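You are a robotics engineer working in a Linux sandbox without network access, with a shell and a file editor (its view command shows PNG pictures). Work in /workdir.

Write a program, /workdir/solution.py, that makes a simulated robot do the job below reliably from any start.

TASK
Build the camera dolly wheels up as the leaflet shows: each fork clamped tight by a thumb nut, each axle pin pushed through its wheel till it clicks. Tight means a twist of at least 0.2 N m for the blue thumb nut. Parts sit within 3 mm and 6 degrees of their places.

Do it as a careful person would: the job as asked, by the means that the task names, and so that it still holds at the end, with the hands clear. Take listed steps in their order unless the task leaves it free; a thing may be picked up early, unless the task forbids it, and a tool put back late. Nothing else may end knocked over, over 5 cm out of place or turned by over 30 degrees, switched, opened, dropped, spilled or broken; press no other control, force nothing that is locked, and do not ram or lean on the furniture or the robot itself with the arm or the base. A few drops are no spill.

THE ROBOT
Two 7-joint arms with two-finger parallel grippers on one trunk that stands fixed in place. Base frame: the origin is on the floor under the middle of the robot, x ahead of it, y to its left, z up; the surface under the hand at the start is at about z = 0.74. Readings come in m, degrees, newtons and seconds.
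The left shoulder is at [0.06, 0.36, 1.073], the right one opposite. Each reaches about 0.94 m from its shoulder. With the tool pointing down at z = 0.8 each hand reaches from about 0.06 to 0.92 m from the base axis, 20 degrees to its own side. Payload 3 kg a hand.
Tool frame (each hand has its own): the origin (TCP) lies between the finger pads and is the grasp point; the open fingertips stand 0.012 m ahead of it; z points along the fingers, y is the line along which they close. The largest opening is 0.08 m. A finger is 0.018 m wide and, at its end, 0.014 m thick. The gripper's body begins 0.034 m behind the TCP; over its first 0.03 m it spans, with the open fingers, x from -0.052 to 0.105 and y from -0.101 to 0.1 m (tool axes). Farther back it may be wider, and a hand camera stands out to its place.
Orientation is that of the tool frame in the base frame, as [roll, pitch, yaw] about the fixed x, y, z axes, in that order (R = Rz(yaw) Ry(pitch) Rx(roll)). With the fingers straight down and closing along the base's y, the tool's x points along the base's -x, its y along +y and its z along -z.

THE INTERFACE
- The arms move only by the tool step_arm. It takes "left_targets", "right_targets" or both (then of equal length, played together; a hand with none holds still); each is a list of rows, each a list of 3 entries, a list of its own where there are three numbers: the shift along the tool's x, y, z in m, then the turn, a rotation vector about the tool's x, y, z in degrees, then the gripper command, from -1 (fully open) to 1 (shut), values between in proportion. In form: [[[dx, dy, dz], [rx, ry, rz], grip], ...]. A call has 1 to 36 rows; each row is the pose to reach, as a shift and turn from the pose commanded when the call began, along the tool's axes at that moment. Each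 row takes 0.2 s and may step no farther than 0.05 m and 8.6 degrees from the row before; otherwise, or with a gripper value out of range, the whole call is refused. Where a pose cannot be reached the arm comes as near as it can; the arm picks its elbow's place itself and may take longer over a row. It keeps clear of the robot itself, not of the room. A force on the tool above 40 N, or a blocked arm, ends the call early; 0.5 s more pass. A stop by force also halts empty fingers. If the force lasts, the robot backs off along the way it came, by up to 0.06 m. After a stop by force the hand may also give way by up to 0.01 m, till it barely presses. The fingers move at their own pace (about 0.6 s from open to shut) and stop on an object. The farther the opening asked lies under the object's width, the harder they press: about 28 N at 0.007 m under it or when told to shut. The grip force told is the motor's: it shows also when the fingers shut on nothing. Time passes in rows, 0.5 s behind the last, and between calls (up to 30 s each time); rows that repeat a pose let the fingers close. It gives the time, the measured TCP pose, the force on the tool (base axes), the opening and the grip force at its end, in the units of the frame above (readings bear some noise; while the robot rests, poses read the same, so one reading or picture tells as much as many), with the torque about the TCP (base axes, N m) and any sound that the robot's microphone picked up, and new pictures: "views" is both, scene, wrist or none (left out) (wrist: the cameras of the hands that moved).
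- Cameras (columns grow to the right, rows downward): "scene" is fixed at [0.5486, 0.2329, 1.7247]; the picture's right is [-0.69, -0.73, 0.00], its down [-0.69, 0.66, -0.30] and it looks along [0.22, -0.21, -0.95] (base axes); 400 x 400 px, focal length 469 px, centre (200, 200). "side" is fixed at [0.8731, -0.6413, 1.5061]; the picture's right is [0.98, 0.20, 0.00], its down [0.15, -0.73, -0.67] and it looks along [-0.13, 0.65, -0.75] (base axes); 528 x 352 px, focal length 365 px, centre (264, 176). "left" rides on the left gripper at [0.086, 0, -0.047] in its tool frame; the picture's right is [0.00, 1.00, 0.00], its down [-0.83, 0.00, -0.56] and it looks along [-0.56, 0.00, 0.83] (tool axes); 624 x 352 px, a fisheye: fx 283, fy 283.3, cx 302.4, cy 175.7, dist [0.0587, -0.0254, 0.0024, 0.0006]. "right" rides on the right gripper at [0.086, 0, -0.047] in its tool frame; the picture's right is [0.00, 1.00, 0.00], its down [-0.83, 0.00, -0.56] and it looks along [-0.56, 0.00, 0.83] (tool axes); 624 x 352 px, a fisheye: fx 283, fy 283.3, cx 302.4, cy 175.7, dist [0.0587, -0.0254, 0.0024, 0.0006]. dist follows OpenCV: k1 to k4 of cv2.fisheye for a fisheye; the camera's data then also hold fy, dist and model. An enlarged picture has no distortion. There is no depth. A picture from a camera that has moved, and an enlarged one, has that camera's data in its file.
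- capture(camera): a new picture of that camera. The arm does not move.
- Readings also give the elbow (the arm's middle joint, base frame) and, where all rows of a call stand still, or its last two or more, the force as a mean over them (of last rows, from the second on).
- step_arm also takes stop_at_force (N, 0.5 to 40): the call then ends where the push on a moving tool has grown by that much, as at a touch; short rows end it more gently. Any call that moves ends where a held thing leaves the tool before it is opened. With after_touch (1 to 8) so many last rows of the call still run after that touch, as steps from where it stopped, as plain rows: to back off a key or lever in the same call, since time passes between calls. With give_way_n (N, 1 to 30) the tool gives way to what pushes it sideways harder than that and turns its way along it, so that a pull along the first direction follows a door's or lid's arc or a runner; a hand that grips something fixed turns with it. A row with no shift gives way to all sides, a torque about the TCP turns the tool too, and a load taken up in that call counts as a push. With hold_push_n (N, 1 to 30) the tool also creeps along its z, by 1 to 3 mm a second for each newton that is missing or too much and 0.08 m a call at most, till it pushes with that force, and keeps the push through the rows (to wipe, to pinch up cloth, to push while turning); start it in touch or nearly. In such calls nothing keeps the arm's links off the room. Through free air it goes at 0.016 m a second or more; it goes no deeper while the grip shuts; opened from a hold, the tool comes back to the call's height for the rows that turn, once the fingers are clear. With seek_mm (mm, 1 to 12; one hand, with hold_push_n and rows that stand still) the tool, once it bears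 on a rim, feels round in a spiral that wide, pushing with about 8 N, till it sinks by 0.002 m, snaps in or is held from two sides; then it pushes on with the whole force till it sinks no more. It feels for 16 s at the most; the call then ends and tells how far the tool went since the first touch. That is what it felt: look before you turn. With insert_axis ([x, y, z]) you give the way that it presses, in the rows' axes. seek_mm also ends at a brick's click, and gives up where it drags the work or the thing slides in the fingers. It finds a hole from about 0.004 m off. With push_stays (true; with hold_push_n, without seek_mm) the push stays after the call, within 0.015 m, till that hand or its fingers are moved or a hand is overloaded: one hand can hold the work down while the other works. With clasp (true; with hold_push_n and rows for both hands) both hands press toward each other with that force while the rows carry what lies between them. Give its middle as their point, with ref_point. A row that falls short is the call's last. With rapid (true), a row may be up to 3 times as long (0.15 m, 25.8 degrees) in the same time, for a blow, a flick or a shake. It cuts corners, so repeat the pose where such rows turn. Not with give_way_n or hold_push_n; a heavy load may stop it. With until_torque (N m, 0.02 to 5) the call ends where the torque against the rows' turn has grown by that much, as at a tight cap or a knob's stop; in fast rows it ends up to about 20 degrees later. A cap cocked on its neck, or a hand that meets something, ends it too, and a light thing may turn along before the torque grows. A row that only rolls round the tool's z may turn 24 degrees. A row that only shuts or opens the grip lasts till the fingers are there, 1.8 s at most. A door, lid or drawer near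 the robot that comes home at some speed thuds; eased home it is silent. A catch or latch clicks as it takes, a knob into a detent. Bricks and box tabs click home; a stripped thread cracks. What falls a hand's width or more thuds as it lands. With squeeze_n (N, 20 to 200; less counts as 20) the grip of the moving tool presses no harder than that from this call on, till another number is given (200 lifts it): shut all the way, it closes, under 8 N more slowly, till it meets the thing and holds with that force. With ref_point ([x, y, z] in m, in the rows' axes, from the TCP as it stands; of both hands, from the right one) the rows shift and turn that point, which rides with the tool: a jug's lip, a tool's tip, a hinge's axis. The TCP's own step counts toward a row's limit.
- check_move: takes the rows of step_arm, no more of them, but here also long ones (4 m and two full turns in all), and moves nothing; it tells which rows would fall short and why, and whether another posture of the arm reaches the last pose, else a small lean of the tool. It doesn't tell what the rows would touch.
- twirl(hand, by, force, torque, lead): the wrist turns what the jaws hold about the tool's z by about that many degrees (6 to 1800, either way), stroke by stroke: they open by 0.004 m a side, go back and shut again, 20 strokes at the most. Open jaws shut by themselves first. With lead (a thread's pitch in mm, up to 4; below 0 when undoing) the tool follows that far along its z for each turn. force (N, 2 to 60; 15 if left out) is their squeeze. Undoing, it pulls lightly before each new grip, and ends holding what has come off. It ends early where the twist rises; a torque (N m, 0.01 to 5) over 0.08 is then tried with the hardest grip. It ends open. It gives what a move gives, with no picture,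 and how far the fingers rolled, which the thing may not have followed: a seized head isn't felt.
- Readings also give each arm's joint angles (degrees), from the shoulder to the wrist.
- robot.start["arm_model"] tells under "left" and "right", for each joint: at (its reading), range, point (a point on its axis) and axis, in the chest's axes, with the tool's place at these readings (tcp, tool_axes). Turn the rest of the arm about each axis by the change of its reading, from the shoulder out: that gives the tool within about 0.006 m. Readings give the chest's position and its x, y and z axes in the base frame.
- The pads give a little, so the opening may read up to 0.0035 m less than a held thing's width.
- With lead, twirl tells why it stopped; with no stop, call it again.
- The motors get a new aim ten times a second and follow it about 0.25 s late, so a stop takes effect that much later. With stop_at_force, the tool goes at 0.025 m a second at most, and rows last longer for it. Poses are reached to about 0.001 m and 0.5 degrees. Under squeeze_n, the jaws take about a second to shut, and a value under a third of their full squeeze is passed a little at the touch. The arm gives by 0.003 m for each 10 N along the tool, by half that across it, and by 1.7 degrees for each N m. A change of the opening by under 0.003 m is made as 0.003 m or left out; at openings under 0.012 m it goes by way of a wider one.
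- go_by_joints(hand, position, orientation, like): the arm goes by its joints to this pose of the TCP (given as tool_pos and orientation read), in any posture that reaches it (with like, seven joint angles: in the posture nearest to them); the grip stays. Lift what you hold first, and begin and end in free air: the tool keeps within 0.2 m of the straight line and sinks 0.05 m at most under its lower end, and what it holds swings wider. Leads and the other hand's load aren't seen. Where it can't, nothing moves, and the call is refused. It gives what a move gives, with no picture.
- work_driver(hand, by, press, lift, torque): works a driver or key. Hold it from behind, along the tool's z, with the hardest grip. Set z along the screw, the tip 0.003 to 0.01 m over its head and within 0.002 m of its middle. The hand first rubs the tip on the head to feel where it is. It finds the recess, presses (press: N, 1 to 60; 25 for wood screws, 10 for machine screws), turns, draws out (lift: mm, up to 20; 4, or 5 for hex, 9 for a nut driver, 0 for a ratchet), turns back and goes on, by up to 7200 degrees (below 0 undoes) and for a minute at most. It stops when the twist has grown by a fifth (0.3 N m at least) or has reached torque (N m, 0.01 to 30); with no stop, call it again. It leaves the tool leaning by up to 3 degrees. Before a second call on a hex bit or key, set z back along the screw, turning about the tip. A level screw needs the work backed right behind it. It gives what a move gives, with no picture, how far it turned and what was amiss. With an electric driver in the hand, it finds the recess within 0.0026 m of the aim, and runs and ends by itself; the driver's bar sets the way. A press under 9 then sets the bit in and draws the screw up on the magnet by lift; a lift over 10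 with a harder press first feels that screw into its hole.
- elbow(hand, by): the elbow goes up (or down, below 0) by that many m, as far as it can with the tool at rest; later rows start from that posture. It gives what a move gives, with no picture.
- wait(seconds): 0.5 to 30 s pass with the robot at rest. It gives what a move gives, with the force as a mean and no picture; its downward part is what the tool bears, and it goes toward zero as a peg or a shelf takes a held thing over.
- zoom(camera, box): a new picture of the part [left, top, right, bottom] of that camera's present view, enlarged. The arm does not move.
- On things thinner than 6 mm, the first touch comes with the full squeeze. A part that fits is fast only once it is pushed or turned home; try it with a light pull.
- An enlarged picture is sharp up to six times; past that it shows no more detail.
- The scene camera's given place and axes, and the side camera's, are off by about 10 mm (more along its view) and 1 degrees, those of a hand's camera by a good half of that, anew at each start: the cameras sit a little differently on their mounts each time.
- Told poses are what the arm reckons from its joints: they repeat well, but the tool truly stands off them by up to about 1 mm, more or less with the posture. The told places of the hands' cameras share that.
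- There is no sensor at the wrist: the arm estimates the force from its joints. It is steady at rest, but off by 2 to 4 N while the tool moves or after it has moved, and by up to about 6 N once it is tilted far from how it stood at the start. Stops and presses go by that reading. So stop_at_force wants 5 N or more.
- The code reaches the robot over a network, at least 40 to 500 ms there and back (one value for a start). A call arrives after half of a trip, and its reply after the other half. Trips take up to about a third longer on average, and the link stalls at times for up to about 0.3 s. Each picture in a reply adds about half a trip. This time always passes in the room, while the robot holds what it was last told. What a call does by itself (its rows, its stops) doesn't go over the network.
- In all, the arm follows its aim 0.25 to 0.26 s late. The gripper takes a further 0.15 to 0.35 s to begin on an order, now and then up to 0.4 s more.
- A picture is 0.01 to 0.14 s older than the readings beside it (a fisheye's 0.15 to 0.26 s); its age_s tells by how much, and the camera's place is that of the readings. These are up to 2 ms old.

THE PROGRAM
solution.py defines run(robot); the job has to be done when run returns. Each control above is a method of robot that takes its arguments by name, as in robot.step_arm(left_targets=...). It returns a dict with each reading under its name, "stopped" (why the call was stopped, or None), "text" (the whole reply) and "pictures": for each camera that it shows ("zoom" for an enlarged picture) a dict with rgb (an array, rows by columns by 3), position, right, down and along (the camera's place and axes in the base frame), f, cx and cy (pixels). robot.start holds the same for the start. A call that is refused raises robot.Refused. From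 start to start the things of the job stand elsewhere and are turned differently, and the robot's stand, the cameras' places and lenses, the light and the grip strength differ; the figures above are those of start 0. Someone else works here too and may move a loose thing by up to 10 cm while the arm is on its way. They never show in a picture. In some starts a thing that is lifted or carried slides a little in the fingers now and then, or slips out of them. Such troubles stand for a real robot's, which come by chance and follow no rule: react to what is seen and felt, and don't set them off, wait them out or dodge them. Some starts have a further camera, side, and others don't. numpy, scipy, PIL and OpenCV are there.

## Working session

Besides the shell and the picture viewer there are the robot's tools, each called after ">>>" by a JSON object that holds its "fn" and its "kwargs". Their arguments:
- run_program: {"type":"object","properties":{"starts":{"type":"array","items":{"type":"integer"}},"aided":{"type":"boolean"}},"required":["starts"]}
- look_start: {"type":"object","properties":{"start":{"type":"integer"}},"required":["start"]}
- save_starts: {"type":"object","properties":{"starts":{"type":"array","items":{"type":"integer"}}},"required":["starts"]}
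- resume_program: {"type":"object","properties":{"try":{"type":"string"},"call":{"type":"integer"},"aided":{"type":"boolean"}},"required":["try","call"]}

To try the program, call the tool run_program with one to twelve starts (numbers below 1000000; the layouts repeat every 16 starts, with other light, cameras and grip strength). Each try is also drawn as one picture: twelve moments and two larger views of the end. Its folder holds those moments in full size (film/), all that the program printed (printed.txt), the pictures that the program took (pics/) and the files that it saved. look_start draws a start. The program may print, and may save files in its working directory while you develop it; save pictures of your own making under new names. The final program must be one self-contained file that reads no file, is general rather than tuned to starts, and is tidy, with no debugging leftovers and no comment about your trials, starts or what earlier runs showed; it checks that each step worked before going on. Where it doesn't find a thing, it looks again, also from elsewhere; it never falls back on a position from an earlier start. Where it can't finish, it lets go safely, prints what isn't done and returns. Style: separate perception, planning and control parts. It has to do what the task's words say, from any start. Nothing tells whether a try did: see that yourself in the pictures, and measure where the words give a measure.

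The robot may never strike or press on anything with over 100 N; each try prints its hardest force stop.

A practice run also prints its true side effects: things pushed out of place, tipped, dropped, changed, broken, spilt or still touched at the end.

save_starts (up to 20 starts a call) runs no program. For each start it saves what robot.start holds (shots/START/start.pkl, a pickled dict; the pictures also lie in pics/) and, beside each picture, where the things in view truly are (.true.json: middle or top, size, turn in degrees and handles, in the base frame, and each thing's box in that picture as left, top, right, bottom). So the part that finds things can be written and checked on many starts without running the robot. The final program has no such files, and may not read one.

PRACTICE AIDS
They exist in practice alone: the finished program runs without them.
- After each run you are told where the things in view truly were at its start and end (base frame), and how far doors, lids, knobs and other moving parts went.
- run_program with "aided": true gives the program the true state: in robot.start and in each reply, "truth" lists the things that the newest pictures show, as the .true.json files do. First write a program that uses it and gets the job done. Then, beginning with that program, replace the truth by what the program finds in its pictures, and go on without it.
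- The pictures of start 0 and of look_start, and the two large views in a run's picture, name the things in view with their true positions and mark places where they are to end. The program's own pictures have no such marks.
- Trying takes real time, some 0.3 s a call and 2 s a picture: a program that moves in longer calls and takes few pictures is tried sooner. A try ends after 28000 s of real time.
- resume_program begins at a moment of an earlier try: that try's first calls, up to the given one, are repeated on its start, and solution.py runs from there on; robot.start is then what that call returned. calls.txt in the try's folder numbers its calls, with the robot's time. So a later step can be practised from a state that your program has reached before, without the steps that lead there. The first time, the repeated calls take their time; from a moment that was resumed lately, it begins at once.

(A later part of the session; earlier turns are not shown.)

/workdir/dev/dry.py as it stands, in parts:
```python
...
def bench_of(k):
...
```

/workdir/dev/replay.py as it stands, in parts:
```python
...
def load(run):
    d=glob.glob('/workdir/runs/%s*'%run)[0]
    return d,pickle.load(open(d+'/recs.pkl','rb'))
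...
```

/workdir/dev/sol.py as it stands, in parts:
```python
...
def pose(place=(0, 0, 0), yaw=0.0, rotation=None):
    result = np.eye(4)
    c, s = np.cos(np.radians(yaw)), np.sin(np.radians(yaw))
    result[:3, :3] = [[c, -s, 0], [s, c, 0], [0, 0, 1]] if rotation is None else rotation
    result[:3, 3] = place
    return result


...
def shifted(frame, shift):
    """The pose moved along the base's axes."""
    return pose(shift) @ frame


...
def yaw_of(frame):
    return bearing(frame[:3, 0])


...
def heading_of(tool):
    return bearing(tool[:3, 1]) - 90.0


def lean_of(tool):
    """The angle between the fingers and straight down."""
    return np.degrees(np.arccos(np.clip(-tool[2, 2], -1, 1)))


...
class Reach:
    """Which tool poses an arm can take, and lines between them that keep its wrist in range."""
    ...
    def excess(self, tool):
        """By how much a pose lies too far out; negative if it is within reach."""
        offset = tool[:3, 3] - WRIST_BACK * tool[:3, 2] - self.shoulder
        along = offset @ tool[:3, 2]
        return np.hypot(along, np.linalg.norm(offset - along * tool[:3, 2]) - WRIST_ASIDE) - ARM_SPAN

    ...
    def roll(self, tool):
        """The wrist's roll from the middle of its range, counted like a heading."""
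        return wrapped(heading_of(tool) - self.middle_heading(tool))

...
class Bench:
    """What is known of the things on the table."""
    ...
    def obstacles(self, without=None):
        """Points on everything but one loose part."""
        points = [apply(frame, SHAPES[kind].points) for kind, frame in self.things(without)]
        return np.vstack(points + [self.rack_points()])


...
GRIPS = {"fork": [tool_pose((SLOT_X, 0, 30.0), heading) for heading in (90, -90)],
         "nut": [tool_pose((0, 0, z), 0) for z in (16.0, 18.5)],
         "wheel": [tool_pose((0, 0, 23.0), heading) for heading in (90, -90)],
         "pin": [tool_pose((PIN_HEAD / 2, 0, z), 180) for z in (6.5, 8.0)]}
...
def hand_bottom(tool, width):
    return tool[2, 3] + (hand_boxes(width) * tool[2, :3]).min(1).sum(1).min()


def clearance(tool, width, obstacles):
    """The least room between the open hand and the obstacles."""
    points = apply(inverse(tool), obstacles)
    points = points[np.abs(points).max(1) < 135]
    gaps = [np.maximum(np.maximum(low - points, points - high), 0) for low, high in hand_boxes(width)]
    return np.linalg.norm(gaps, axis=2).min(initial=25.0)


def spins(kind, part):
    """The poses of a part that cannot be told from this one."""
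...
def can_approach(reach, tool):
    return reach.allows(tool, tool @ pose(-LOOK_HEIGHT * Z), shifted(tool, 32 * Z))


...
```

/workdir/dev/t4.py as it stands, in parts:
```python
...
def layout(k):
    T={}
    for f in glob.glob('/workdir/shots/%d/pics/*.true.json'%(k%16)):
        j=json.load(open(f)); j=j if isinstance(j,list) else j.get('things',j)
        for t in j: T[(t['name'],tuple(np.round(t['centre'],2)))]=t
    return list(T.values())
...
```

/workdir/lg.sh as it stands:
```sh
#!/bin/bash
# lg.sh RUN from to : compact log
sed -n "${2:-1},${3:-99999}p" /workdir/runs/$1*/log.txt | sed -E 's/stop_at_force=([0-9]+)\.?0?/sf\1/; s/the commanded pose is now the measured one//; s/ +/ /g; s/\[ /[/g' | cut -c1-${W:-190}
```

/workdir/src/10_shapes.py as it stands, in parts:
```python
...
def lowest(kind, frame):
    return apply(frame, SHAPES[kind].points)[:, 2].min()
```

```bash
cd /workdir && grep -n "==\|!!" runs/033_start39/log.txt | cut -c1-150 | sed -n 1,200p
```

```text
1:   0.0 #0 == survey
4:   5.1 #2 == calibrated_overview left
5:   5.1 #2 == overview left 0
8:  10.2 #6 == calibration_forks left 
11:  10.2 #6 == calibrate left [636.    3.  739.5]
28:  42.8 #16 == calibrated_overview right
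29:  42.8 #16 == overview right 0
33:  51.6 #21 == calibration_forks right 
36:  51.6 #21 == calibrate right [647.  -56.1 741.8]
70:  79.0 #31 == build
71:  79.0 #31 ==== advance [0, 0, 0, 0] deck [787.1 -23.9] 86.6
72:  79.0 #31 == mount left fork [633.4   2.5 740. ] near left
80: 123.0 #38 == place_fork left near left
81: 123.0 #38 == bring left near left
90: 133.7 #45 == finish_fork left near left
93: 135.0 #47 ==== advance [1, 0, 0, 0] deck [787.9 -24.4] 86.4
94: 135.0 #47 == mount right fork [648.8 -63.2 740. ] near right
102: 148.4 #54 == place_fork right near right
103: 148.4 #54 == bring right near right
112: 158.6 #61 == finish_fork right near right
115: 160.0 #63 ==== advance [1, 1, 0, 0] deck [787.8 -24. ] 86.3
116: 160.0 #63 == make_way fork
117: 160.0 #63 == draw_deck left near left [-108.  -36.    0.]
127: 179.9 #72 == find_deck
130: 181.9 #74 ==== advance [1, 1, 0, 0] deck [694.5 -37.5] 105.7
131: 181.9 #74 == mount left fork [635.  110.3 740. ] far left
135: 193.5 #76 !! mount a fork is no longer where it was
136: 193.5 #76 == free_hand
137: 193.5 #76 == find_deck
140: 197.0 #78 ==== advance [1, 1, 0, 0] deck [694.6 -38.9] 107.0
141: 197.0 #78 == search fork 
146: 210.4 #81 ==== advance [1, 1, 0, 0] deck [694.6 -38.9] 107.0
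147: 210.4 #81 == mount left fork [660.7 105.2 740. ] far left
154: 225.7 #87 == place_fork left far left
155: 225.7 #87 == bring left far left
164: 236.6 #94 == finish_fork left far left
167: 237.8 #96 ==== advance [1, 1, 1, 0] deck [693.9 -37.8] 105.5
168: 237.8 #96 == mount right fork [ 589.3 -184.9  740. ] far right
177: 254.8 #104 == place_fork right far right
178: 254.8 #104 == bring right far right
187: 265.9 #111 == finish_fork right far right
190: 267.2 #113 ==== advance [1, 1, 1, 1] deck [695.2 -36.3] 105.3
191: 267.2 #113 == mount right nut [ 638.3 -287.6  740. ] near right
199: 281.3 #120 == place_nut right near right
200: 281.3 #120 == bring right near right
212: 304.2 #130 == finish_nut right near right
216: 307.5 #132 == grab_nut right near right
222: 319.2 #137 == screw_nut right 5.9
223: 319.2 #137 == turn_nut right 9.0
228: 323.9 #141 == turn_nut right 3.7
245: 356.4 #157 == turn_nut right 3
258: 374.5 #168 ==== advance [1, 2, 1, 1] deck [693.5 -35. ] 105.8
259: 374.5 #168 == mount left nut [635.6 240.1 740. ] near left
268: 390.9 #176 == place_nut left near left
269: 390.9 #176 == bring left near left
280: 409.6 #185 == finish_nut left near left
284: 412.1 #187 == grab_nut left near left
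290: 424.5 #192 == screw_nut left 6.3
291: 424.5 #192 == turn_nut left 9.4
308: 457.3 #208 == turn_nut left 3.5
325: 489.6 #224 == turn_nut left 3
334: 497.4 #231 ==== advance [2, 2, 1, 1] deck [692.9 -38. ] 105.0
335: 497.4 #231 == mount left nut [733.8 159.6 740. ] far left
342: 508.2 #237 == place_nut left far left
343: 508.2 #237 == bring left far left
354: 527.8 #246 == finish_nut left far left
358: 530.2 #248 == grab_nut left far left
364: 543.1 #253 == screw_nut left 6.1
365: 543.1 #253 == turn_nut left 9.2
390: 591.9 #277 == turn_nut left 3.7
407: 624.0 #293 == turn_nut left 3
416: 632.3 #300 ==== advance [2, 2, 2, 1] deck [692.1 -37.1] 104.6
417: 632.3 #300 == mount right nut [ 666.  -200.8  740. ] far right
425: 646.1 #307 == place_nut right far right
426: 646.1 #307 == bring right far right
438: 668.0 #317 == finish_nut right far right
442: 671.0 #319 == grab_nut right far right
448: 682.8 #324 == screw_nut right 5.8
449: 682.8 #324 == turn_nut right 8.9
470: 720.8 #344 == turn_nut right 3.5
487: 753.2 #360 == turn_nut right 3
496: 761.2 #367 ==== advance [2, 2, 2, 2] deck [691.9 -34.8] 105.2
497: 761.2 #367 == mount right wheel [ 848.2 -300.3  771. ] near right
505: 775.2 #374 == place_wheel right near right
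506: 775.2 #374 == bring right near right
515: 786.6 #381 == finish_wheel right near right
519: 787.6 #383 ==== advance [2, 3, 2, 2] deck [689.7 -33.1] 106.3
520: 787.6 #383 == mount right wheel [ 855.8 -251.2  771. ] far right
527: 797.2 #389 == place_wheel right far right
528: 797.2 #389 == bring right far right
537: 808.5 #396 == finish_wheel right far right
541: 809.5 #398 ==== advance [2, 3, 2, 3] deck [692.  -35.1] 105.2
542: 809.5 #398 == mount left wheel [903.4 167.9 771. ] near left
550: 823.3 #405 == place_wheel left near left
551: 823.3 #405 == bring left near left
553: 825.0 #406 !! bring a wheel slipped from the fingers
554: 825.0 #406 == free_hand
555: 825.0 #406 == find_deck
558: 827.6 #408 ==== advance [2, 3, 2, 3] deck [692.  -35.8] 104.5
559: 827.6 #408 == search wheel 
563: 840.0 #410 ==== advance [2, 3, 2, 3] deck [692.  -35.8] 104.5
564: 840.0 #410 == mount left wheel [923.5 213.5 771. ] near left
567: 847.8 #412 !! mount a wheel cannot be grasped as it lies
568: 847.8 #412 == free_hand
569: 847.8 #412 == find_deck
572: 851.0 #414 ==== advance [2, 3, 2, 3] deck [691.9 -35.2] 104.4
573: 851.0 #414 == make_way wheel
574: 851.0 #414 == shift wheel 
581: 872.7 #420 == lay_down left
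586: 883.5 #424 ==== advance [2, 3, 2, 3] deck [691.9 -35.2] 104.4
587: 883.5 #424 == search wheel 
592: 889.6 #427 ==== advance [2, 3, 2, 3] deck [691.9 -35.2] 104.4
593: 889.6 #427 == make_way wheel
594: 889.6 #427 == shift wheel 
601: 911.2 #433 == lay_down left
607: 925.0 #438 ==== advance [2, 3, 2, 3] deck [691.9 -35.2] 104.4
608: 925.0 #438 == search wheel 
612: 928.6 #440 ==== advance [2, 3, 2, 3] deck [691.9 -35.2] 104.4
613: 928.6 #440 == mount left wheel [665.3 209.8 763.1] near left
620: 942.3 #446 !! mount a wheel slipped from the fingers
621: 942.3 #446 == free_hand
623: 943.5 #447 == find_deck
626: 946.5 #449 ==== advance [2, 3, 2, 3] deck [692.  -35.5] 104.3
627: 946.5 #449 == search wheel 
631: 957.0 #451 ==== advance [2, 3, 2, 3] deck [692.  -35.5] 104.3
632: 957.0 #451 == make_way wheel
633: 957.0 #451 == shift wheel 
640: 977.0 #457 == lay_down left
646: 990.2 #462 ==== advance [2, 3, 2, 3] deck [692.  -35.5] 104.3
647: 990.2 #462 == search wheel 
651: 994.9 #464 ==== advance [2, 3, 2, 3] deck [692.  -35.5] 104.3
652: 994.9 #464 == mount left wheel [664.  242.1 764.3] near left
659:1008.1 #470 == place_wheel left near left
660:1008.1 #470 == bring left near left
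669:1019.6 #477 == finish_wheel left near left
673:1020.6 #479 ==== advance [3, 3, 2, 3] deck [691.5 -36.4] 104.0
674:1020.6 #479 == make_way wheel
675:1020.6 #479 == shift wheel 
676:1020.6 #479 !! shift no wheel can be grasped
677:1020.6 #479 == free_hand
678:1020.6 #479 == find_deck
681:1023.2 #481 ==== advance [3, 3, 2, 3] deck [692.2 -36.2] 104.2
682:1023.2 #481 == make_way wheel
683:1023.2 #481 == shift wheel 
684:1023.2 #481 !! shift no wheel can be grasped
685:1023.2 #481 == free_hand
686:1023.2 #481 == find_deck
690:1038.2 #484 ==== advance [3, 3, 2, 3] deck [693.1 -35.4] 104.5
691:1038.2 #484 == make_way wheel
692:1038.2 #484 == shift wheel 
693:1038.2 #484 !! shift no wheel can be grasped
694:1038.2 #484 == free_hand
695:1038.2 #484 == find_deck
698:1049.7 #486 ==== advance [3, 3, 2, 3] deck [692.  -35.7] 104.5
699:1049.7 #486 == make_way wheel
700:1049.7 #486 == shift wheel 
701:1049.7 #486 !! shift no wheel can be grasped
702:1049.7 #486 == free_hand
703:1049.7 #486 == find_deck
706:1062.4 #488 ==== advance [3, 3, 2, 3] deck [691.6 -35.5] 104.5
707:1062.4 #488 == make_way wheel
708:1062.4 #488 == shift wheel 
709:1062.4 #488 !! shift no wheel can be grasped
710:1062.4 #488 == free_hand
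711:1062.4 #488 == find_deck
714:1072.8 #490 ==== advance [3, 3, 2, 3] deck [691.9 -35.6] 104.5
715:1072.8 #490 == make_way wheel
716:1072.8 #490 == shift wheel 
717:1072.8 #490 !! shift no wheel can be grasped
718:1072.8 #490 == free_hand
719:1072.8 #490 == find_deck
722:1084.8 #492 ==== advance [3, 3, 2, 3] deck [692.1 -35.7] 104.1
723:1084.8 #492 == make_way wheel
724:1084.8 #492 == shift wheel 
725:1084.8 #492 !! shift no wheel can be grasped
726:1084.8 #492 == free_hand
727:1084.8 #492 == find_deck
731:1098.8 #495 ==== advance [3, 3, 2, 3] deck [692.6 -35.5] 104.2
732:1098.8 #495 == make_way wheel
733:1098.8 #495 == shift wheel 
734:1098.8 #495 !! shift no wheel can be grasped
735:1098.8 #495 == free_hand
736:1098.8 #495 == find_deck
739:1110.4 #497 ==== advance [3, 3, 2, 3] deck [691.7 -35.6] 104.4
740:1110.4 #497 == make_way wheel
741:1110.4 #497 == shift wheel 
742:1110.4 #497 !! shift no wheel can be grasped
743:1110.4 #497 == free_hand
744:1110.4 #497 == find_deck
749:1132.6 #501 ==== advance [3, 3, 2, 3] deck [692.3 -34.9] 104.4
750:1132.6 #501 == make_way wheel
751:1132.6 #501 == shift wheel 
752:1132.6 #501 !! shift no wheel can be grasped
753:1132.6 #501 == free_hand
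754:1132.6 #501 == find_deck
760:1158.5 #506 ==== advance [3, 3, 2, 3] deck [692.6 -35.1] 104.0
761:1158.5 #506 == make_way wheel
762:1158.5 #506 == shift wheel 
763:1158.5 #506 !! shift no wheel can be grasped
764:1158.5 #506 == free_hand
```

View /workdir/runs/033_start39/film.png

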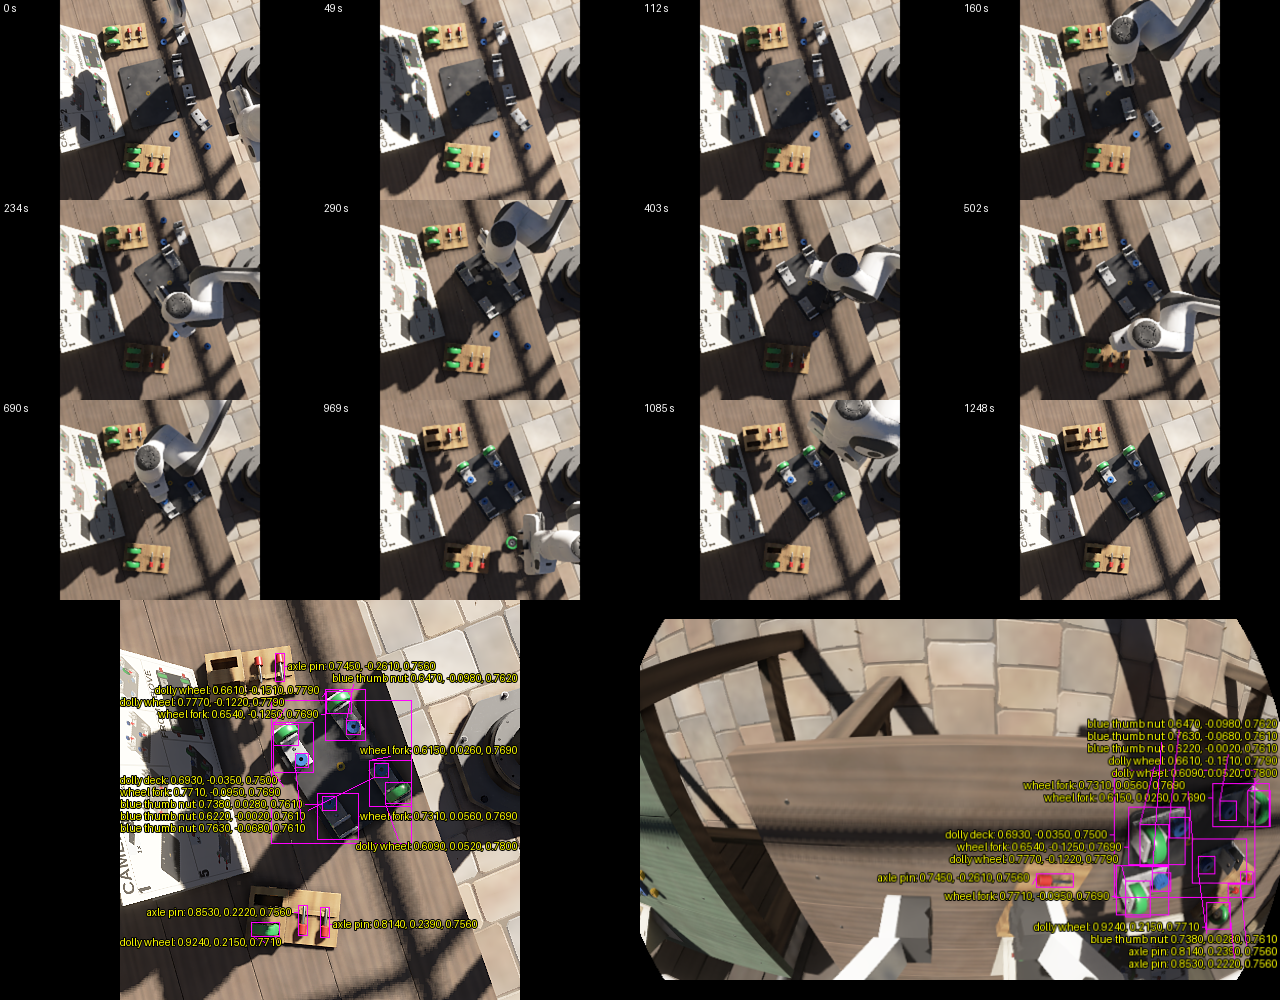

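```bash
cd /workdir && W=200 ./lg.sh 033_start39 542 672
```

```text
 809.5 #398 == mount left wheel [903.4 167.9 771. ] near left
 813.5 #399 r 14 [518.5 -398.3 961.4] hd-0/1 F [0.4 0.4 -1.1] Tz -0.43 w27.6/0 j7 -3.0 
 816.9 #400 l 14 [869.8 181.3 848.7] hd-23/25 F [2.6 1.5 1.3] Tz -0.24 w30.4/0 j7 -16.1 
 816.9 #401 relocate p54 wheel 0.91 [0.3 -0.1 -0.1 -0. -0. -0.7] at [903.5 168.1 770.9] 66.3 col1
 818.2 #402 l 2 [883.7 176.4 816.6] hd-24/25 F [0.9 0.5 0.3] Tz -0.12 w30.4/0 j7 -17.1 
 820.5 #403 l 8 sf8 [895.2 172.9 792.1] hd-24/25 F [0.2 0.2 1.5] Tz -0.21 w30.4/0 j7 -16.4 
 821.9 #404 l 2 [895.2 172.8 792.2] hd-24/25 F [0.3 -0.1 1.7] Tz -0.15 w17.8/31 j7 -16.4 
 823.3 #405 l 4 [895.2 172.7 823.4] hd-24/25 F [1.2 -0.7 0.9] Tz -0.14 w17.8/31 j7 -16.1 
 823.3 #405 == place_wheel left near left
 823.3 #405 == bring left near left
 825.0 #406 l 16 [832. 144.2 858.4] hd-14/19 F [1.5 1. 0.2] Tz -0.05 w0.0/23 j7 -0.3 stopped in row 5 (left hand): the held thing left the tool; 
 825.0 #406 !! bring a wheel slipped from the fingers
 825.0 #406 == free_hand
 825.0 #406 == find_deck
 827.6 #407 l 10 [569.8 21.3 934.2] hd-25/12 F [-1. 0.3 0.8] Tz -0.08 w79.8/0 j7 11.3 
 827.6 #408 detect p55 deck 9.5s 0.41[692. -35.8 748. ]/104/t0 0.15[775.9 -207.8 748. ]/15/t0
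 827.6 #408 ==== advance [2, 3, 2, 3] deck [692. -35.8] 104.5
 827.6 #408 == search wheel 
 840.0 #409 l 10 [809.4 192.7 886.3] hd-25/12 F [1.2 1.5 0.5] Tz -0.1 w79.8/0 j7 -15.7 
 840.0 #410 detect_stray p56 wheel 6.0s 0.34[851.9 113.1 771. ]/149/t0 0.85[855.2 109.8 748.9]/125/t88
 840.0 #410 -> search True
 840.0 #410 ==== advance [2, 3, 2, 3] deck [692. -35.8] 104.5
 840.0 #410 == mount left wheel [923.5 213.5 771. ] near left
 847.8 #411 l 4 [884.1 229.5 844.9] hd-22/30 F [1.3 0.4 0.8] Tz -0.08 w31.4/0 j7 -23.1 
 847.8 #412 relocate p57 wheel 0.70 [0.1 -1.5 0. 0. 0. -1.5] at [924.9 213. 771. ] 66.5 col1
 847.8 #412 !! mount a wheel cannot be grasped as it lies
 847.8 #412 == free_hand
 847.8 #412 == find_deck
 851.0 #413 l 11 [661.6 29.2 965.4] hd-65/5 F [0.5 0.8 1.3] Tz 0.05 w79.6/0 j7 -31.3 
 851.0 #414 detect p58 deck 8.7s 0.42[691.9 -35.2 748. ]/104/t0 0.15[714.7 -145.9 748. ]/99/t0
 851.0 #414 ==== advance [2, 3, 2, 3] deck [691.9 -35.2] 104.4
 851.0 #414 == make_way wheel
 851.0 #414 == shift wheel 
 865.2 #415 l 18 [817.7 95. 803.5] hd-159/40 F [0.9 0.7 1.1] Tz 0.0 w62.6/0 j7 -89.2 
 865.2 #416 relocate p59 wheel 0.91 [0. 0.9 0.6 -0. -0.1 -1.7] at [855.8 110.7 748.9] -121.4 col1
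 866.9 #417 l 3 [839.1 102.1 778.7] hd-151/40 F [2.2 2.7 1.6] Tz -0.02 w62.6/0 j7 -86.7 
 869.4 #418 l 9 sf8 [856.2 110.4 756.8] hd-151/40 F [1.1 0.2 2.4] Tz 0.2 w62.6/0 j7 -90.0 
 871.3 #419 l 2 [856.1 110.4 756.5] hd-151/40 F [1.3 0.3 2.3] Tz 0.21 w48.8/31 j7 -89.9 
 872.7 #420 l 4 [856.6 110.7 788.1] hd-151/40 F [0.9 0.8 1.3] Tz -0.12 w48.8/31 j7 -90.7 
 872.7 #420 == lay_down left
 877.4 #421 l 18 [673.5 186.6 793.6] hd-120/30 F [1.2 -0.8 -0.6] Tz 0.19 w48.8/31 j7 -115.8 
 879.8 #422 l 9 sf8 [674.1 186.1 766.9] hd-120/30 F [0.8 -0.1 5.6] Tz 0.07 w48.8/31 j7 -116.3 
 882.0 #423 l 2 [674.1 186.1 767.1] hd-120/30 F [2.2 -0.6 -1. ] Tz 0.04 w58.8/0 j7 -116.2 
 883.5 #424 l 4 [683.9 203.8 798.4] hd-120/30 F [1.7 1.2 -0.7] Tz -0.07 w58.8/0 j7 -116.6 
 883.5 #424 ==== advance [2, 3, 2, 3] deck [691.9 -35.2] 104.4
 883.5 #424 == search wheel 
 888.2 #425 l 20 [644.8 170.4 889.3] hd10/4 F [1.3 0.1 0.1] Tz -0.05 w79.8/0 j7 25.8 
 889.6 #426 l 4 [638. 165.3 898.5] hd30/0 F [1.4 0.2 -0.1] Tz 0.09 w79.8/0 j7 43.7 
 889.6 #427 detect_stray p60 wheel 5.4s 0.28[641. 152.9 771. ]/42/t0 0.83[651.9 162.2 747. ]/-61/t89
 889.6 #427 -> search True
 889.6 #427 ==== advance [2, 3, 2, 3] deck [691.9 -35.2] 104.4
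 889.6 #427 == make_way wheel
 889.6 #427 == shift wheel 
 902.7 #428 l 13 [629.7 176.5 810.3] hd-32/25 F [1.4 0.6 1.7] Tz -0.2 w62.8/0 j7 -15.4 
 902.7 #429 relocate p61 wheel 0.93 [-1.5 -1.3 0.3 0. 1. -0.6] at [650.8 161.6 748.5] 146.1 col1
 905.9 #430 l 2 [641.1 168. 781.4] hd-34/25 F [0.9 1.8 1.7] Tz -0.11 w62.8/0 j7 -17.2 
 908.3 #431 l 9 sf8 [650.7 160.9 755.9] hd-34/25 F [2.6 0.6 1.4] Tz -0.15 w62.8/0 j7 -17.1 
 909.7 #432 l 2 [650.7 160.9 756.1] hd-34/25 F [2.7 0.7 1.4] Tz -0.03 w49.0/31 j7 -17.1 
 911.2 #433 l 4 [650.6 161. 787.7] hd-34/25 F [2.5 0.6 0.4] Tz -0.26 w49.0/30 j7 -16.8 
 911.2 #433 == lay_down left
 916.2 #434 l 20 [658.6 192.6 835.4] hd-128/26 F [-0.7 0. -0.4] Tz 0.08 w49.0/31 j7 -65.3 
 919.4 #435 l 13 [662.8 210.2 791.5] hd-180/55 F [2.8 0.3 1.6] Tz 0.01 w49.0/31 j7 -19.7 
 922.0 #436 l 9 sf8 [662.9 210.2 765.9] hd180/55 F [3.6 0.6 2.1] Tz 0.06 w49.0/31 j7 -18.4 TOUCH9 
 923.6 #437 l 2 [663. 210.1 765.9] hd180/55 F [3.7 0.8 1.9] Tz 0.06 w59.0/0 j7 -18.4 
 925.0 #438 l 4 [630.2 210.3 788.2] hd180/55 F [4.4 1.5 0.2] Tz -0.03 w59.0/0 j7 -17.4 
 925.0 #438 ==== advance [2, 3, 2, 3] deck [691.9 -35.2] 104.4
 925.0 #438 == search wheel 
 928.6 #439 l 15 [677.8 225. 902.6] hd-135/8 F [-0.6 2.3 0.2] Tz 0.02 w80.0/0 j7 -105.6 
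 928.6 #440 detect_stray p62 wheel 4.7s 0.47[667.8 213.4 771. ]/-1/t0 0.81[665.3 209.8 763.1]/179/t0
 928.6 #440 -> search True
 928.6 #440 ==== advance [2, 3, 2, 3] deck [691.9 -35.2] 104.4
 928.6 #440 == mount left wheel [665.3 209.8 763.1] near left
 935.9 #441 l 8 [666. 209.6 848.6] hd-90/0 F [0.2 1.4 0.9] Tz 0.0 w31.2/0 j7 -68.5 
 935.9 #442 relocate p63 wheel 0.91 [0.2 0.2 1.3 0. 0.3 0.1] at [665.1 209.7 764.4] 179.7 col1
 937.3 #443 l 2 [664.9 209.8 815. ] hd-90/0 F [-0.1 0.6 0.9] Tz -0.03 w31.2/0 j7 -67.7 
 939.5 #444 l 8 sf8 [665.2 209.5 787.2] hd-90/0 F [1.3 -0.7 0.5] Tz -0.02 w31.2/0 j7 -67.0 
 941.0 #445 l 2 [665.1 209.5 787.3] hd-90/0 F [1.6 -0.5 0.7] Tz 0.01 w17.8/31 j7 -66.6 
 942.3 #446 l 4 [664.6 209.4 819.8] hd-90/0 F [-0.2 0.7 0.9] Tz 0.02 w0.0/23 j7 -67.3 stopped in row 4 (left hand): the held thing left the tool; 
 942.3 #446 !! mount a wheel slipped from the fingers
 942.3 #446 == free_hand
 943.5 #447 l 3 [664.7 209.9 850.3] hd-90/0 F [0. -0.1 0.9] Tz 0.18 w0.0/24 j7 -68.0 
 943.5 #447 == find_deck
 946.5 #448 l 11 [569.7 20.8 933.4] hd-25/12 F [-0.3 1.6 1.1] Tz 0.09 w80.0/0 j7 15.0 
 946.5 #449 detect p64 deck 8.2s 0.42[692. -35.5 748. ]/104/t0 0.18[826.8 -193.6 748. ]/76/t0
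 946.5 #449 ==== advance [2, 3, 2, 3] deck [692. -35.5] 104.3
 946.5 #449 == search wheel 
 957.0 #450 l 7 [649.4 209.9 903.4] hd0/10 F [-0.2 1.3 -1.1] Tz 0.11 w80.0/0 j7 12.8 
 957.0 #451 detect_stray p65 wheel 4.9s 0.26[684. 213.3 771. ]/157/t0 0.84[687. 209.3 748.8]/162/t88
 957.0 #451 -> search True
 957.0 #451 ==== advance [2, 3, 2, 3] deck [692. -35.5] 104.3
 957.0 #451 == make_way wheel
 957.0 #451 == shift wheel 
 968.6 #452 l 9 [661.6 216.4 811.8] hd-17/25 F [2.3 0.3 1. ] Tz 0.18 w63.0/0 j7 -1.7 
 968.6 #453 relocate p66 wheel 0.86 [0.7 -0.2 0.2 -0. -0.3 -0.4] at [687.2 209.3 748. ] 161.1 col1
 971.4 #454 l 2 [675.8 213.2 780.6] hd-19/25 F [1.6 1. 1. ] Tz 0.02 w63.0/0 j7 -3.0 
 973.7 #455 l 8 sf8 [687.8 209.4 755.9] hd-19/25 F [3.5 1.3 1.1] Tz 0.06 w63.0/0 j7 -3.0 
 975.6 #456 l 2 [687.8 209.5 755.8] hd-19/25 F [3.5 1.4 1.2] Tz 0.05 w49.1/31 j7 -3.0 
 977.0 #457 l 4 [687.3 209.1 787.7] hd-19/25 F [1.5 -0.2 0.3] Tz 0.13 w49.1/31 j7 -2.9 
 977.0 #457 == lay_down left
 981.9 #458 l 20 [670.6 228. 835.5] hd-110/30 F [0. -1.6 1.7] Tz 0.33 w49.1/31 j7 -54.7 
 984.7 #459 l 11 [663.4 236.3 790.9] hd-150/55 F [2. 0.9 1.5] Tz 0.13 w49.1/31 j7 -30.3 
 987.4 #460 l 9 sf8 [664.1 236.4 765.8] hd-150/56 F [1.5 -0.4 3. ] Tz 0.13 w49.1/31 j7 -27.1 TOUCH9 
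 988.8 #461 l 2 [664.1 236.5 765.8] hd-150/56 F [1.5 -0.1 2.6] Tz 0.12 w59.2/0 j7 -27.1 
 990.2 #462 l 4 [635.3 220.2 788.6] hd-150/56 F [2.9 1.1 1.8] Tz 0.15 w59.2/0 j7 -27.4 
 990.2 #462 ==== advance [2, 3, 2, 3] deck [692. -35.5] 104.3
 990.2 #462 == search wheel 
 994.9 #463 l 20 [652.5 262.7 901. ] hd-65/5 F [0.7 0.3 -0.5] Tz 0.16 w80.0/0 j7 -46.3 
 994.9 #464 detect_stray p67 wheel 5.1s 0.63[663. 244.5 771. ]/32/t0 0.75[664. 242.1 764.3]/32/t0 0.32[654.3 249.7 792.8]/13/t0
 994.9 #464 -> search True
 994.9 #464 ==== advance [2, 3, 2, 3] deck [692. -35.5] 104.3
 994.9 #464 == mount left wheel [664. 242.1 764.3] near left
1001.4 #465 l 3 [663.3 241.4 848.7] hd-58/1 F [0.9 1.4 0.4] Tz 0.25 w30.6/0 j7 -38.7 
1001.4 #466 relocate p68 wheel 0.85 [-0.4 -0.3 -0.3 -0. 0.5 0.2] at [663.8 241.6 764. ] 32.4 col1
1002.8 #467 l 2 [663.5 241.2 815.1] hd-58/0 F [-0.1 -0.2 -0.3] Tz 0.1 w30.6/0 j7 -38.7 
1005.2 #468 l 9 sf8 [663.9 241.7 787.1] hd-58/0 F [0.2 1.4 0. ] Tz -0.09 w30.6/0 j7 -38.1 
1006.7 #469 l 2 [663.9 241.8 787.1] hd-58/0 F [0.1 1.5 0. ] Tz -0.09 w17.8/31 j7 -38.1 
1008.1 #470 l 4 [663.4 241.4 819.2] hd-58/0 F [0.1 0.9 -0.7] Tz 0.06 w17.8/31 j7 -38.8 
1008.1 #470 == place_wheel left near left
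1008.1 #470 == bring left near left
1011.3 #471 l 13 [629.9 56.9 845. ] hd14/0 F [-0.2 0.3 -0.6] Tz 0.32 w17.8/31 j7 43.9 
1011.3 #472 held_pose p69 wheel 0.89 [-0.3 0. -0.2 0. -0. 0.1] at [630.1 56.7 821.7] 104.3 col1
1011.3 #472 relocate p69 fork 0.78 [-0.4 0.4 0. 0. -0. -0.6] at [621.2 -2.4 748. ] 103.7 
1013.0 #473 l 2 [607.3 51.4 844.6] hd14/0 F [0. -0.9 -0.1] Tz 0.11 w17.8/31 j7 45.1 
1014.1 #474 l 2 [608.5 51.3 839.3] hd14/0 F [0.8 -0.7 0. ] Tz 0.03 w17.8/31 j7 45.1 
1017.0 #475 l 11 sf8 [609. 51. 801.9] hd13/0 F [0.1 -0.1 1.5] Tz 0.0 w17.8/30 j7 44.3 TOUCH11 
1018.2 #476 l 2 [609. 51. 801.9] hd13/0 F [0. -0.2 1.4] Tz 0.0 w27.7/0 j7 44.3 
1019.6 #477 l 4 [609. 51.7 841.8] hd13/0 F [-0.1 1.5 1. ] Tz -0.06 w27.7/0 j7 44.0 
1019.6 #477 == finish_wheel left near left
1020.6 #478 l 2 [597.9 27.8 843.1] hd14/0 F [1.2 -0.5 0.8] Tz -0.03 w27.7/0 j7 47.6 
1020.6 #479 relocate p70 fork 0.77 [0.1 -0. -0. -0. -0. 0.2] at [621.2 -2.3 748. ] 104.0 
1020.6 #479 along_its_way p70 wheel 0.87 [-0.5 0. -0.8 0. -0.1 0.1]
```

```bash
cd /workdir/dev && cat > t_far.py <<'E'
from dry import *
d=pickle.load(open('/workdir/runs/033_start39/states/479.pkl','rb'))
import harness
b=Bench(); b.deck,b.loose,b.racked,b.vanished,b.failed_poses=(d[k] for k in('deck','loose','racked','vanished','failed_poses'))
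for s,(p,g) in zip(b.sites,d['sites']): s.parts,s.begun=p,g
r=Reach(1); part=b.loose['wheel'][0]; print(part[:3,3],yaw_of(part))
obs=b.obstacles(part)
for spun,grip in itertools.product(spins('wheel',part),GRIPS['wheel']):
    t=spun@grip
    if r.excess(t)<25: print('lean %.0f hd %.0f ex %.1f %.1f %.1f roll %.0f bottom %.1f room %.1f allows %d'%(lean_of(t),heading_of(t),r.excess(t),r.excess(t@pose(-62*Z)),r.excess(shifted(t,32*Z)),r.roll(t),hand_bottom(t,18)-lowest('wheel',part),clearance(t,18,obs),can_approach(r,t)))
for k in range(16):
    b=bench_of(k); out=[]
    for part in b.loose['wheel']:
        r=Reach(1 if part[1,3]>0 else -1)
        out.append(min(max(r.excess(t),r.excess(shifted(t,32*Z))) for t in (s@g for s in spins('wheel',part) for g in GRIPS['wheel'])))
    print(k,np.round(out,1))
E
python3 t_far.py
```

```text
[924.9 213.  771. ] 66.49001467728988
lean 45 hd -204 ex -18.6 -70.8 -27.0 roll -149 bottom 26.5 room 10.8 allows 0
lean 45 hd -24 ex -18.6 -70.8 -27.0 roll 31 bottom -8.9 room 0.0 allows 1
lean 40 hd -204 ex -14.2 -62.5 -21.7 roll -149 bottom 27.7 room 12.0 allows 0
lean 40 hd -24 ex -14.2 -62.5 -21.7 roll 31 bottom 1.2 room 0.0 allows 1
lean 35 hd -204 ex -7.7 -51.4 -14.3 roll -149 bottom 28.9 room 13.3 allows 0
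lean 35 hd -24 ex -7.7 -51.4 -14.3 roll 31 bottom 11.5 room 0.0 allows 1
lean 30 hd -204 ex 1.0 -37.6 -4.9 roll -149 bottom 30.1 room 14.5 allows 0
lean 30 hd -24 ex 1.0 -37.6 -4.9 roll 31 bottom 21.9 room 7.0 allows 0
lean 25 hd -204 ex 11.6 -21.5 6.6 roll -149 bottom 31.2 room 15.5 allows 0
lean 25 hd -24 ex 11.6 -21.5 6.6 roll 31 bottom 31.2 room 15.5 allows 0
lean 20 hd -204 ex 24.2 -3.1 19.8 roll -149 bottom 32.3 room 16.5 allows 0
lean 20 hd -24 ex 24.2 -3.1 19.8 roll 31 bottom 32.3 room 16.5 allows 0
0 [-75.8 -46.9 -88.1 -67.4]
1 [-113.9 -102.4  -44.5  -46. ]
2 [-84.7 -85.4 -30.9 -35.1]
3 [ -27.8  -29.7  -88.8 -109.6]
4 [-93.4 -73.3 -76.9 -81.1]
5 [ -58.8  -67.1 -101.7  -75.6]
6 [ -92.2  -75.7 -104.6 -102.8]
7 [-20.1 -30.9 -85.7 -99.3]
8 [ -82.2 -101.9 -105.4 -112.3]
9 [ -99.   -91.4  -72.2 -104. ]
10 [ -27.3  -29.2  -90.  -102.1]
11 [-36.8 -29.7 -86.3 -80.5]
12 [-98.9 -89.1 -73.8 -63.3]
13 [-32.6 -10.2 -86.  -83.1]
14 [-89.1 -68.4 -88.1 -98.4]
15 [-57.6 -39.8 -91.9 -80.6]
```

```bash
cd /workdir/dev && cat t4.py | head -20; cat > t_lay.py <<'E'
from dry import *
for k in range(16):
    T=layout(k); C=lambda t:np.round(1000*np.array(t['centre'][:2])).astype(int)
    if k==0: print([t['name'] for t in T])
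    g=lambda n:[t for t in T if n in t['name']]
    W=g('dolly wheel')
    L=[t for t in W if C(t)[1]>0]; R=[t for t in W if C(t)[1]<0]
    print(k,'deck',C(g('deck')[0]),g('deck')[0]['yaw'],'| L',*[C(t) for t in L],L[0]['yaw'],'| R',*[C(t) for t in R],R[0]['yaw'],'| nuts',*[C(t) for t in g('nut')])
E
python3 t_lay.py; python3 - <<'E'
import pickle
s=pickle.load(open('/workdir/shots/0/start.pkl','rb'))
for side in ('left','right'):
    m=s['arm_model'][side]
    print(side,m if not isinstance(m,dict) else {k:v for k,v in m.items() if k!='joints'})
    for j in m.get('joints',[]): print(j)
E
```

```text
from pv import *
import time,glob,json
def layout(k):
    T={}
    for f in glob.glob('/workdir/shots/%d/pics/*.true.json'%(k%16)):
        j=json.load(open(f)); j=j if isinstance(j,list) else j.get('things',j)
        for t in j: T[(t['name'],tuple(np.round(t['centre'],2)))]=t
    return list(T.values())
NAME=dict(deck='deck',fork='fork',nut='nut',wheel='dolly wheel',pin='pin')
if __name__=='__main__':
  for st in map(int,sys.argv[2:]):
    D=pickle.load(open('runs/015_start%d/survey.pkl'%st,'rb')); T=layout(st); out=[]
    for k,e in enumerate(D['L']):
        v=View(e['pic'],e['tool'],NOMINAL_MOUNT,e['width']); items=[]
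        for kind in sys.argv[1].split(','):
            if kind=='deck' and k in(0,2): continue
            t=time.time(); R=detect(v,kind); s=''
            for sc,f in R:
                c=apply(f,[28 if kind=='fork' else -9 if kind=='pin' else 0,0,0])
                d=min(np.linalg.norm(c[:2]-1000*np.array(x['centre'][:2])) for x in T if NAME[kind] in x['name'])
['dolly deck', 'wheel fork', 'dolly wheel', 'wheel fork', 'dolly wheel', 'wheel fork', 'dolly wheel', 'wheel fork', 'dolly wheel', 'blue thumb nut', 'axle pin', 'blue thumb nut', 'axle pin', 'blue thumb nut', 'axle pin', 'blue thumb nut']
0 deck [801 -48] -111.0 | L [864 289] [886 244] -153.0 | R [ 858 -282] [ 881 -326] -153.0 | nuts [699 160] [687 239] [ 653 -375] [ 666 -294]
1 deck [766 -17] -87.0 | L [834 288] [839 238] -172.0 | R [ 909 -293] [ 910 -343] -180.0 | nuts [594 208] [661 280] [ 701 -389] [ 733 -283]
2 deck [782 -19] -89.0 | L [864 267] [856 218] 172.0 | R [ 922 -282] [ 921 -332] 177.0 | nuts [606 245] [676 159] [ 680 -345] [ 606 -303]
3 deck [787 -20] -76.0 | L [919 227] [908 178] 168.0 | R [ 857 -303] [ 839 -350] 159.0 | nuts [721 287] [697 160] [ 635 -362] [ 605 -289]
4 deck [809 -71] -94.0 | L [848 251] [859 202] -165.0 | R [ 875 -299] [ 873 -349] 177.0 | nuts [644 291] [627 227] [ 708 -395] [ 704 -302]
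5 deck [770  -5] -97.0 | L [886 231] [869 185] 161.0 | R [ 829 -205] [ 861 -244] -142.0 | nuts [610 235] [658 263] [ 721 -400] [ 672 -303]
6 deck [819 -32] -62.0 | L [855 286] [865 238] -166.0 | R [ 843 -269] [ 849 -318] -174.0 | nuts [615 284] [685 192] [ 623 -306] [ 672 -343]
7 deck [788 -24] -94.0 | L [924 215] [904 169] 158.0 | R [ 858 -251] [ 850 -300] 169.0 | nuts [734 160] [635 241] [ 666 -201] [ 638 -287]
8 deck [805   5] -109.0 | L [861 260] [835 217] 150.0 | R [ 840 -258] [ 838 -308] 176.0 | nuts [615 249] [664 267] [ 622 -296] [ 755 -196]
9 deck [792   1] -73.0 | L [850 281] [851 231] -178.0 | R [ 858 -273] [ 832 -316] 147.0 | nuts [591 260] [679 295] [ 664 -353] [ 590 -266]
10 deck [785 -67] -86.0 | L [913 190] [900 142] 167.0 | R [ 860 -305] [ 850 -355] 168.0 | nuts [717 229] [796 317] [ 639 -366] [ 658 -309]
11 deck [759 -32] -92.0 | L [916 284] [917 234] -177.0 | R [ 855 -218] [ 868 -266] -166.0 | nuts [620 259] [691 266] [ 621 -327] [ 747 -374]
12 deck [812 -65] -75.0 | L [851 295] [855 245] -174.0 | R [ 876 -276] [ 890 -324] -165.0 | nuts [606 284] [701 170] [ 653 -365] [ 635 -303]
13 deck [763 -13] -90.0 | L [911 250] [925 202] -163.0 | R [ 861 -254] [ 869 -304] -172.0 | nuts [711 311] [704 157] [ 697 -395] [ 634 -301]
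14 deck [795 -13] -106.0 | L [853 257] [865 208] -164.0 | R [ 859 -268] [ 853 -318] 172.0 | nuts [601 271] [657 265] [ 652 -367] [ 651 -310]
15 deck [774  -7] -82.0 | L [892 294] [904 246] -165.0 | R [ 852 -240] [ 869 -287] -161.0 | nuts [620 294] [720 192] [ 631 -368] [ 663 -309]
left {'at': [16.33, -4.95, 6.57, 136.89, 0.77, 48.07, 22.37], 'range': [[-164.0, 164.0], [-99.0, 99.0], [-164.0, 164.0], [6.0, 174.0], [-164.0, 164.0], [-33.0, 179.0], [-209.0, 119.0]], 'point': [[0.06, 0.36, 0.0], [0.06, 0.36, 0.0], [0.0338, 0.3677, 0.3148], [0.1095, 0.3357, 0.3219], [0.4241, 0.205, 0.1264], [0.4241, 0.205, 0.1264], [0.5055, 0.1715, 0.0194]], 'axis': [[0.0, 0.0, -1.0], [0.2811, 0.9597, 0.0], [0.0829, -0.0243, -0.9963], [0.3887, 0.9213, 0.0099], [-0.6876, 0.2829, 0.6687], [0.3805, 0.9248, 0.0], [0.0006, -0.0002, 1.0]], 'slides': [False, False, False, False, False, False, False], 'tcp': [0.5054, 0.1716, -0.0806], 'tool_axes': [[-1.0, 0.0, 0.0006], [0.0, 1.0, 0.0002], [-0.0006, 0.0002, -1.0]]}
right {'at': [9.9, 0.47, 4.45, 120.04, -0.03, 59.52, 14.26], 'range': [[-164.0, 164.0], [-99.0, 99.0], [-164.0, 164.0], [6.0, 174.0], [-164.0, 164.0], [-33.0, 179.0], [-209.0, 119.0]], 'point': [[0.06, -0.36, 0.0], [0.06, -0.36, 0.0], [0.0625, -0.3596, 0.316], [0.1425, -0.3391, 0.3153], [0.5035, -0.2466, 0.1914], [0.5035, -0.2466, 0.1914], [0.5887, -0.2248, 0.0844]], 'axis': [[0.0, 0.0, 1.0], [-0.172, 0.9851, 0.0], [0.008, 0.0014, 1.0], [-0.2479, 0.9688, 0.0006], [0.8346, 0.2139, -0.5077], [-0.2482, 0.9687, 0.0001], [-0.0006, 0.0, -1.0]], 'slides': [False, False, False, False, False, False, False], 'tcp': [0.5887, -0.2248, -0.0156], 'tool_axes': [[-1.0, -0.0019, 0.0006], [-0.0019, 1.0, 0.0], [-0.0006, 0.0, -1.0]]}
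```

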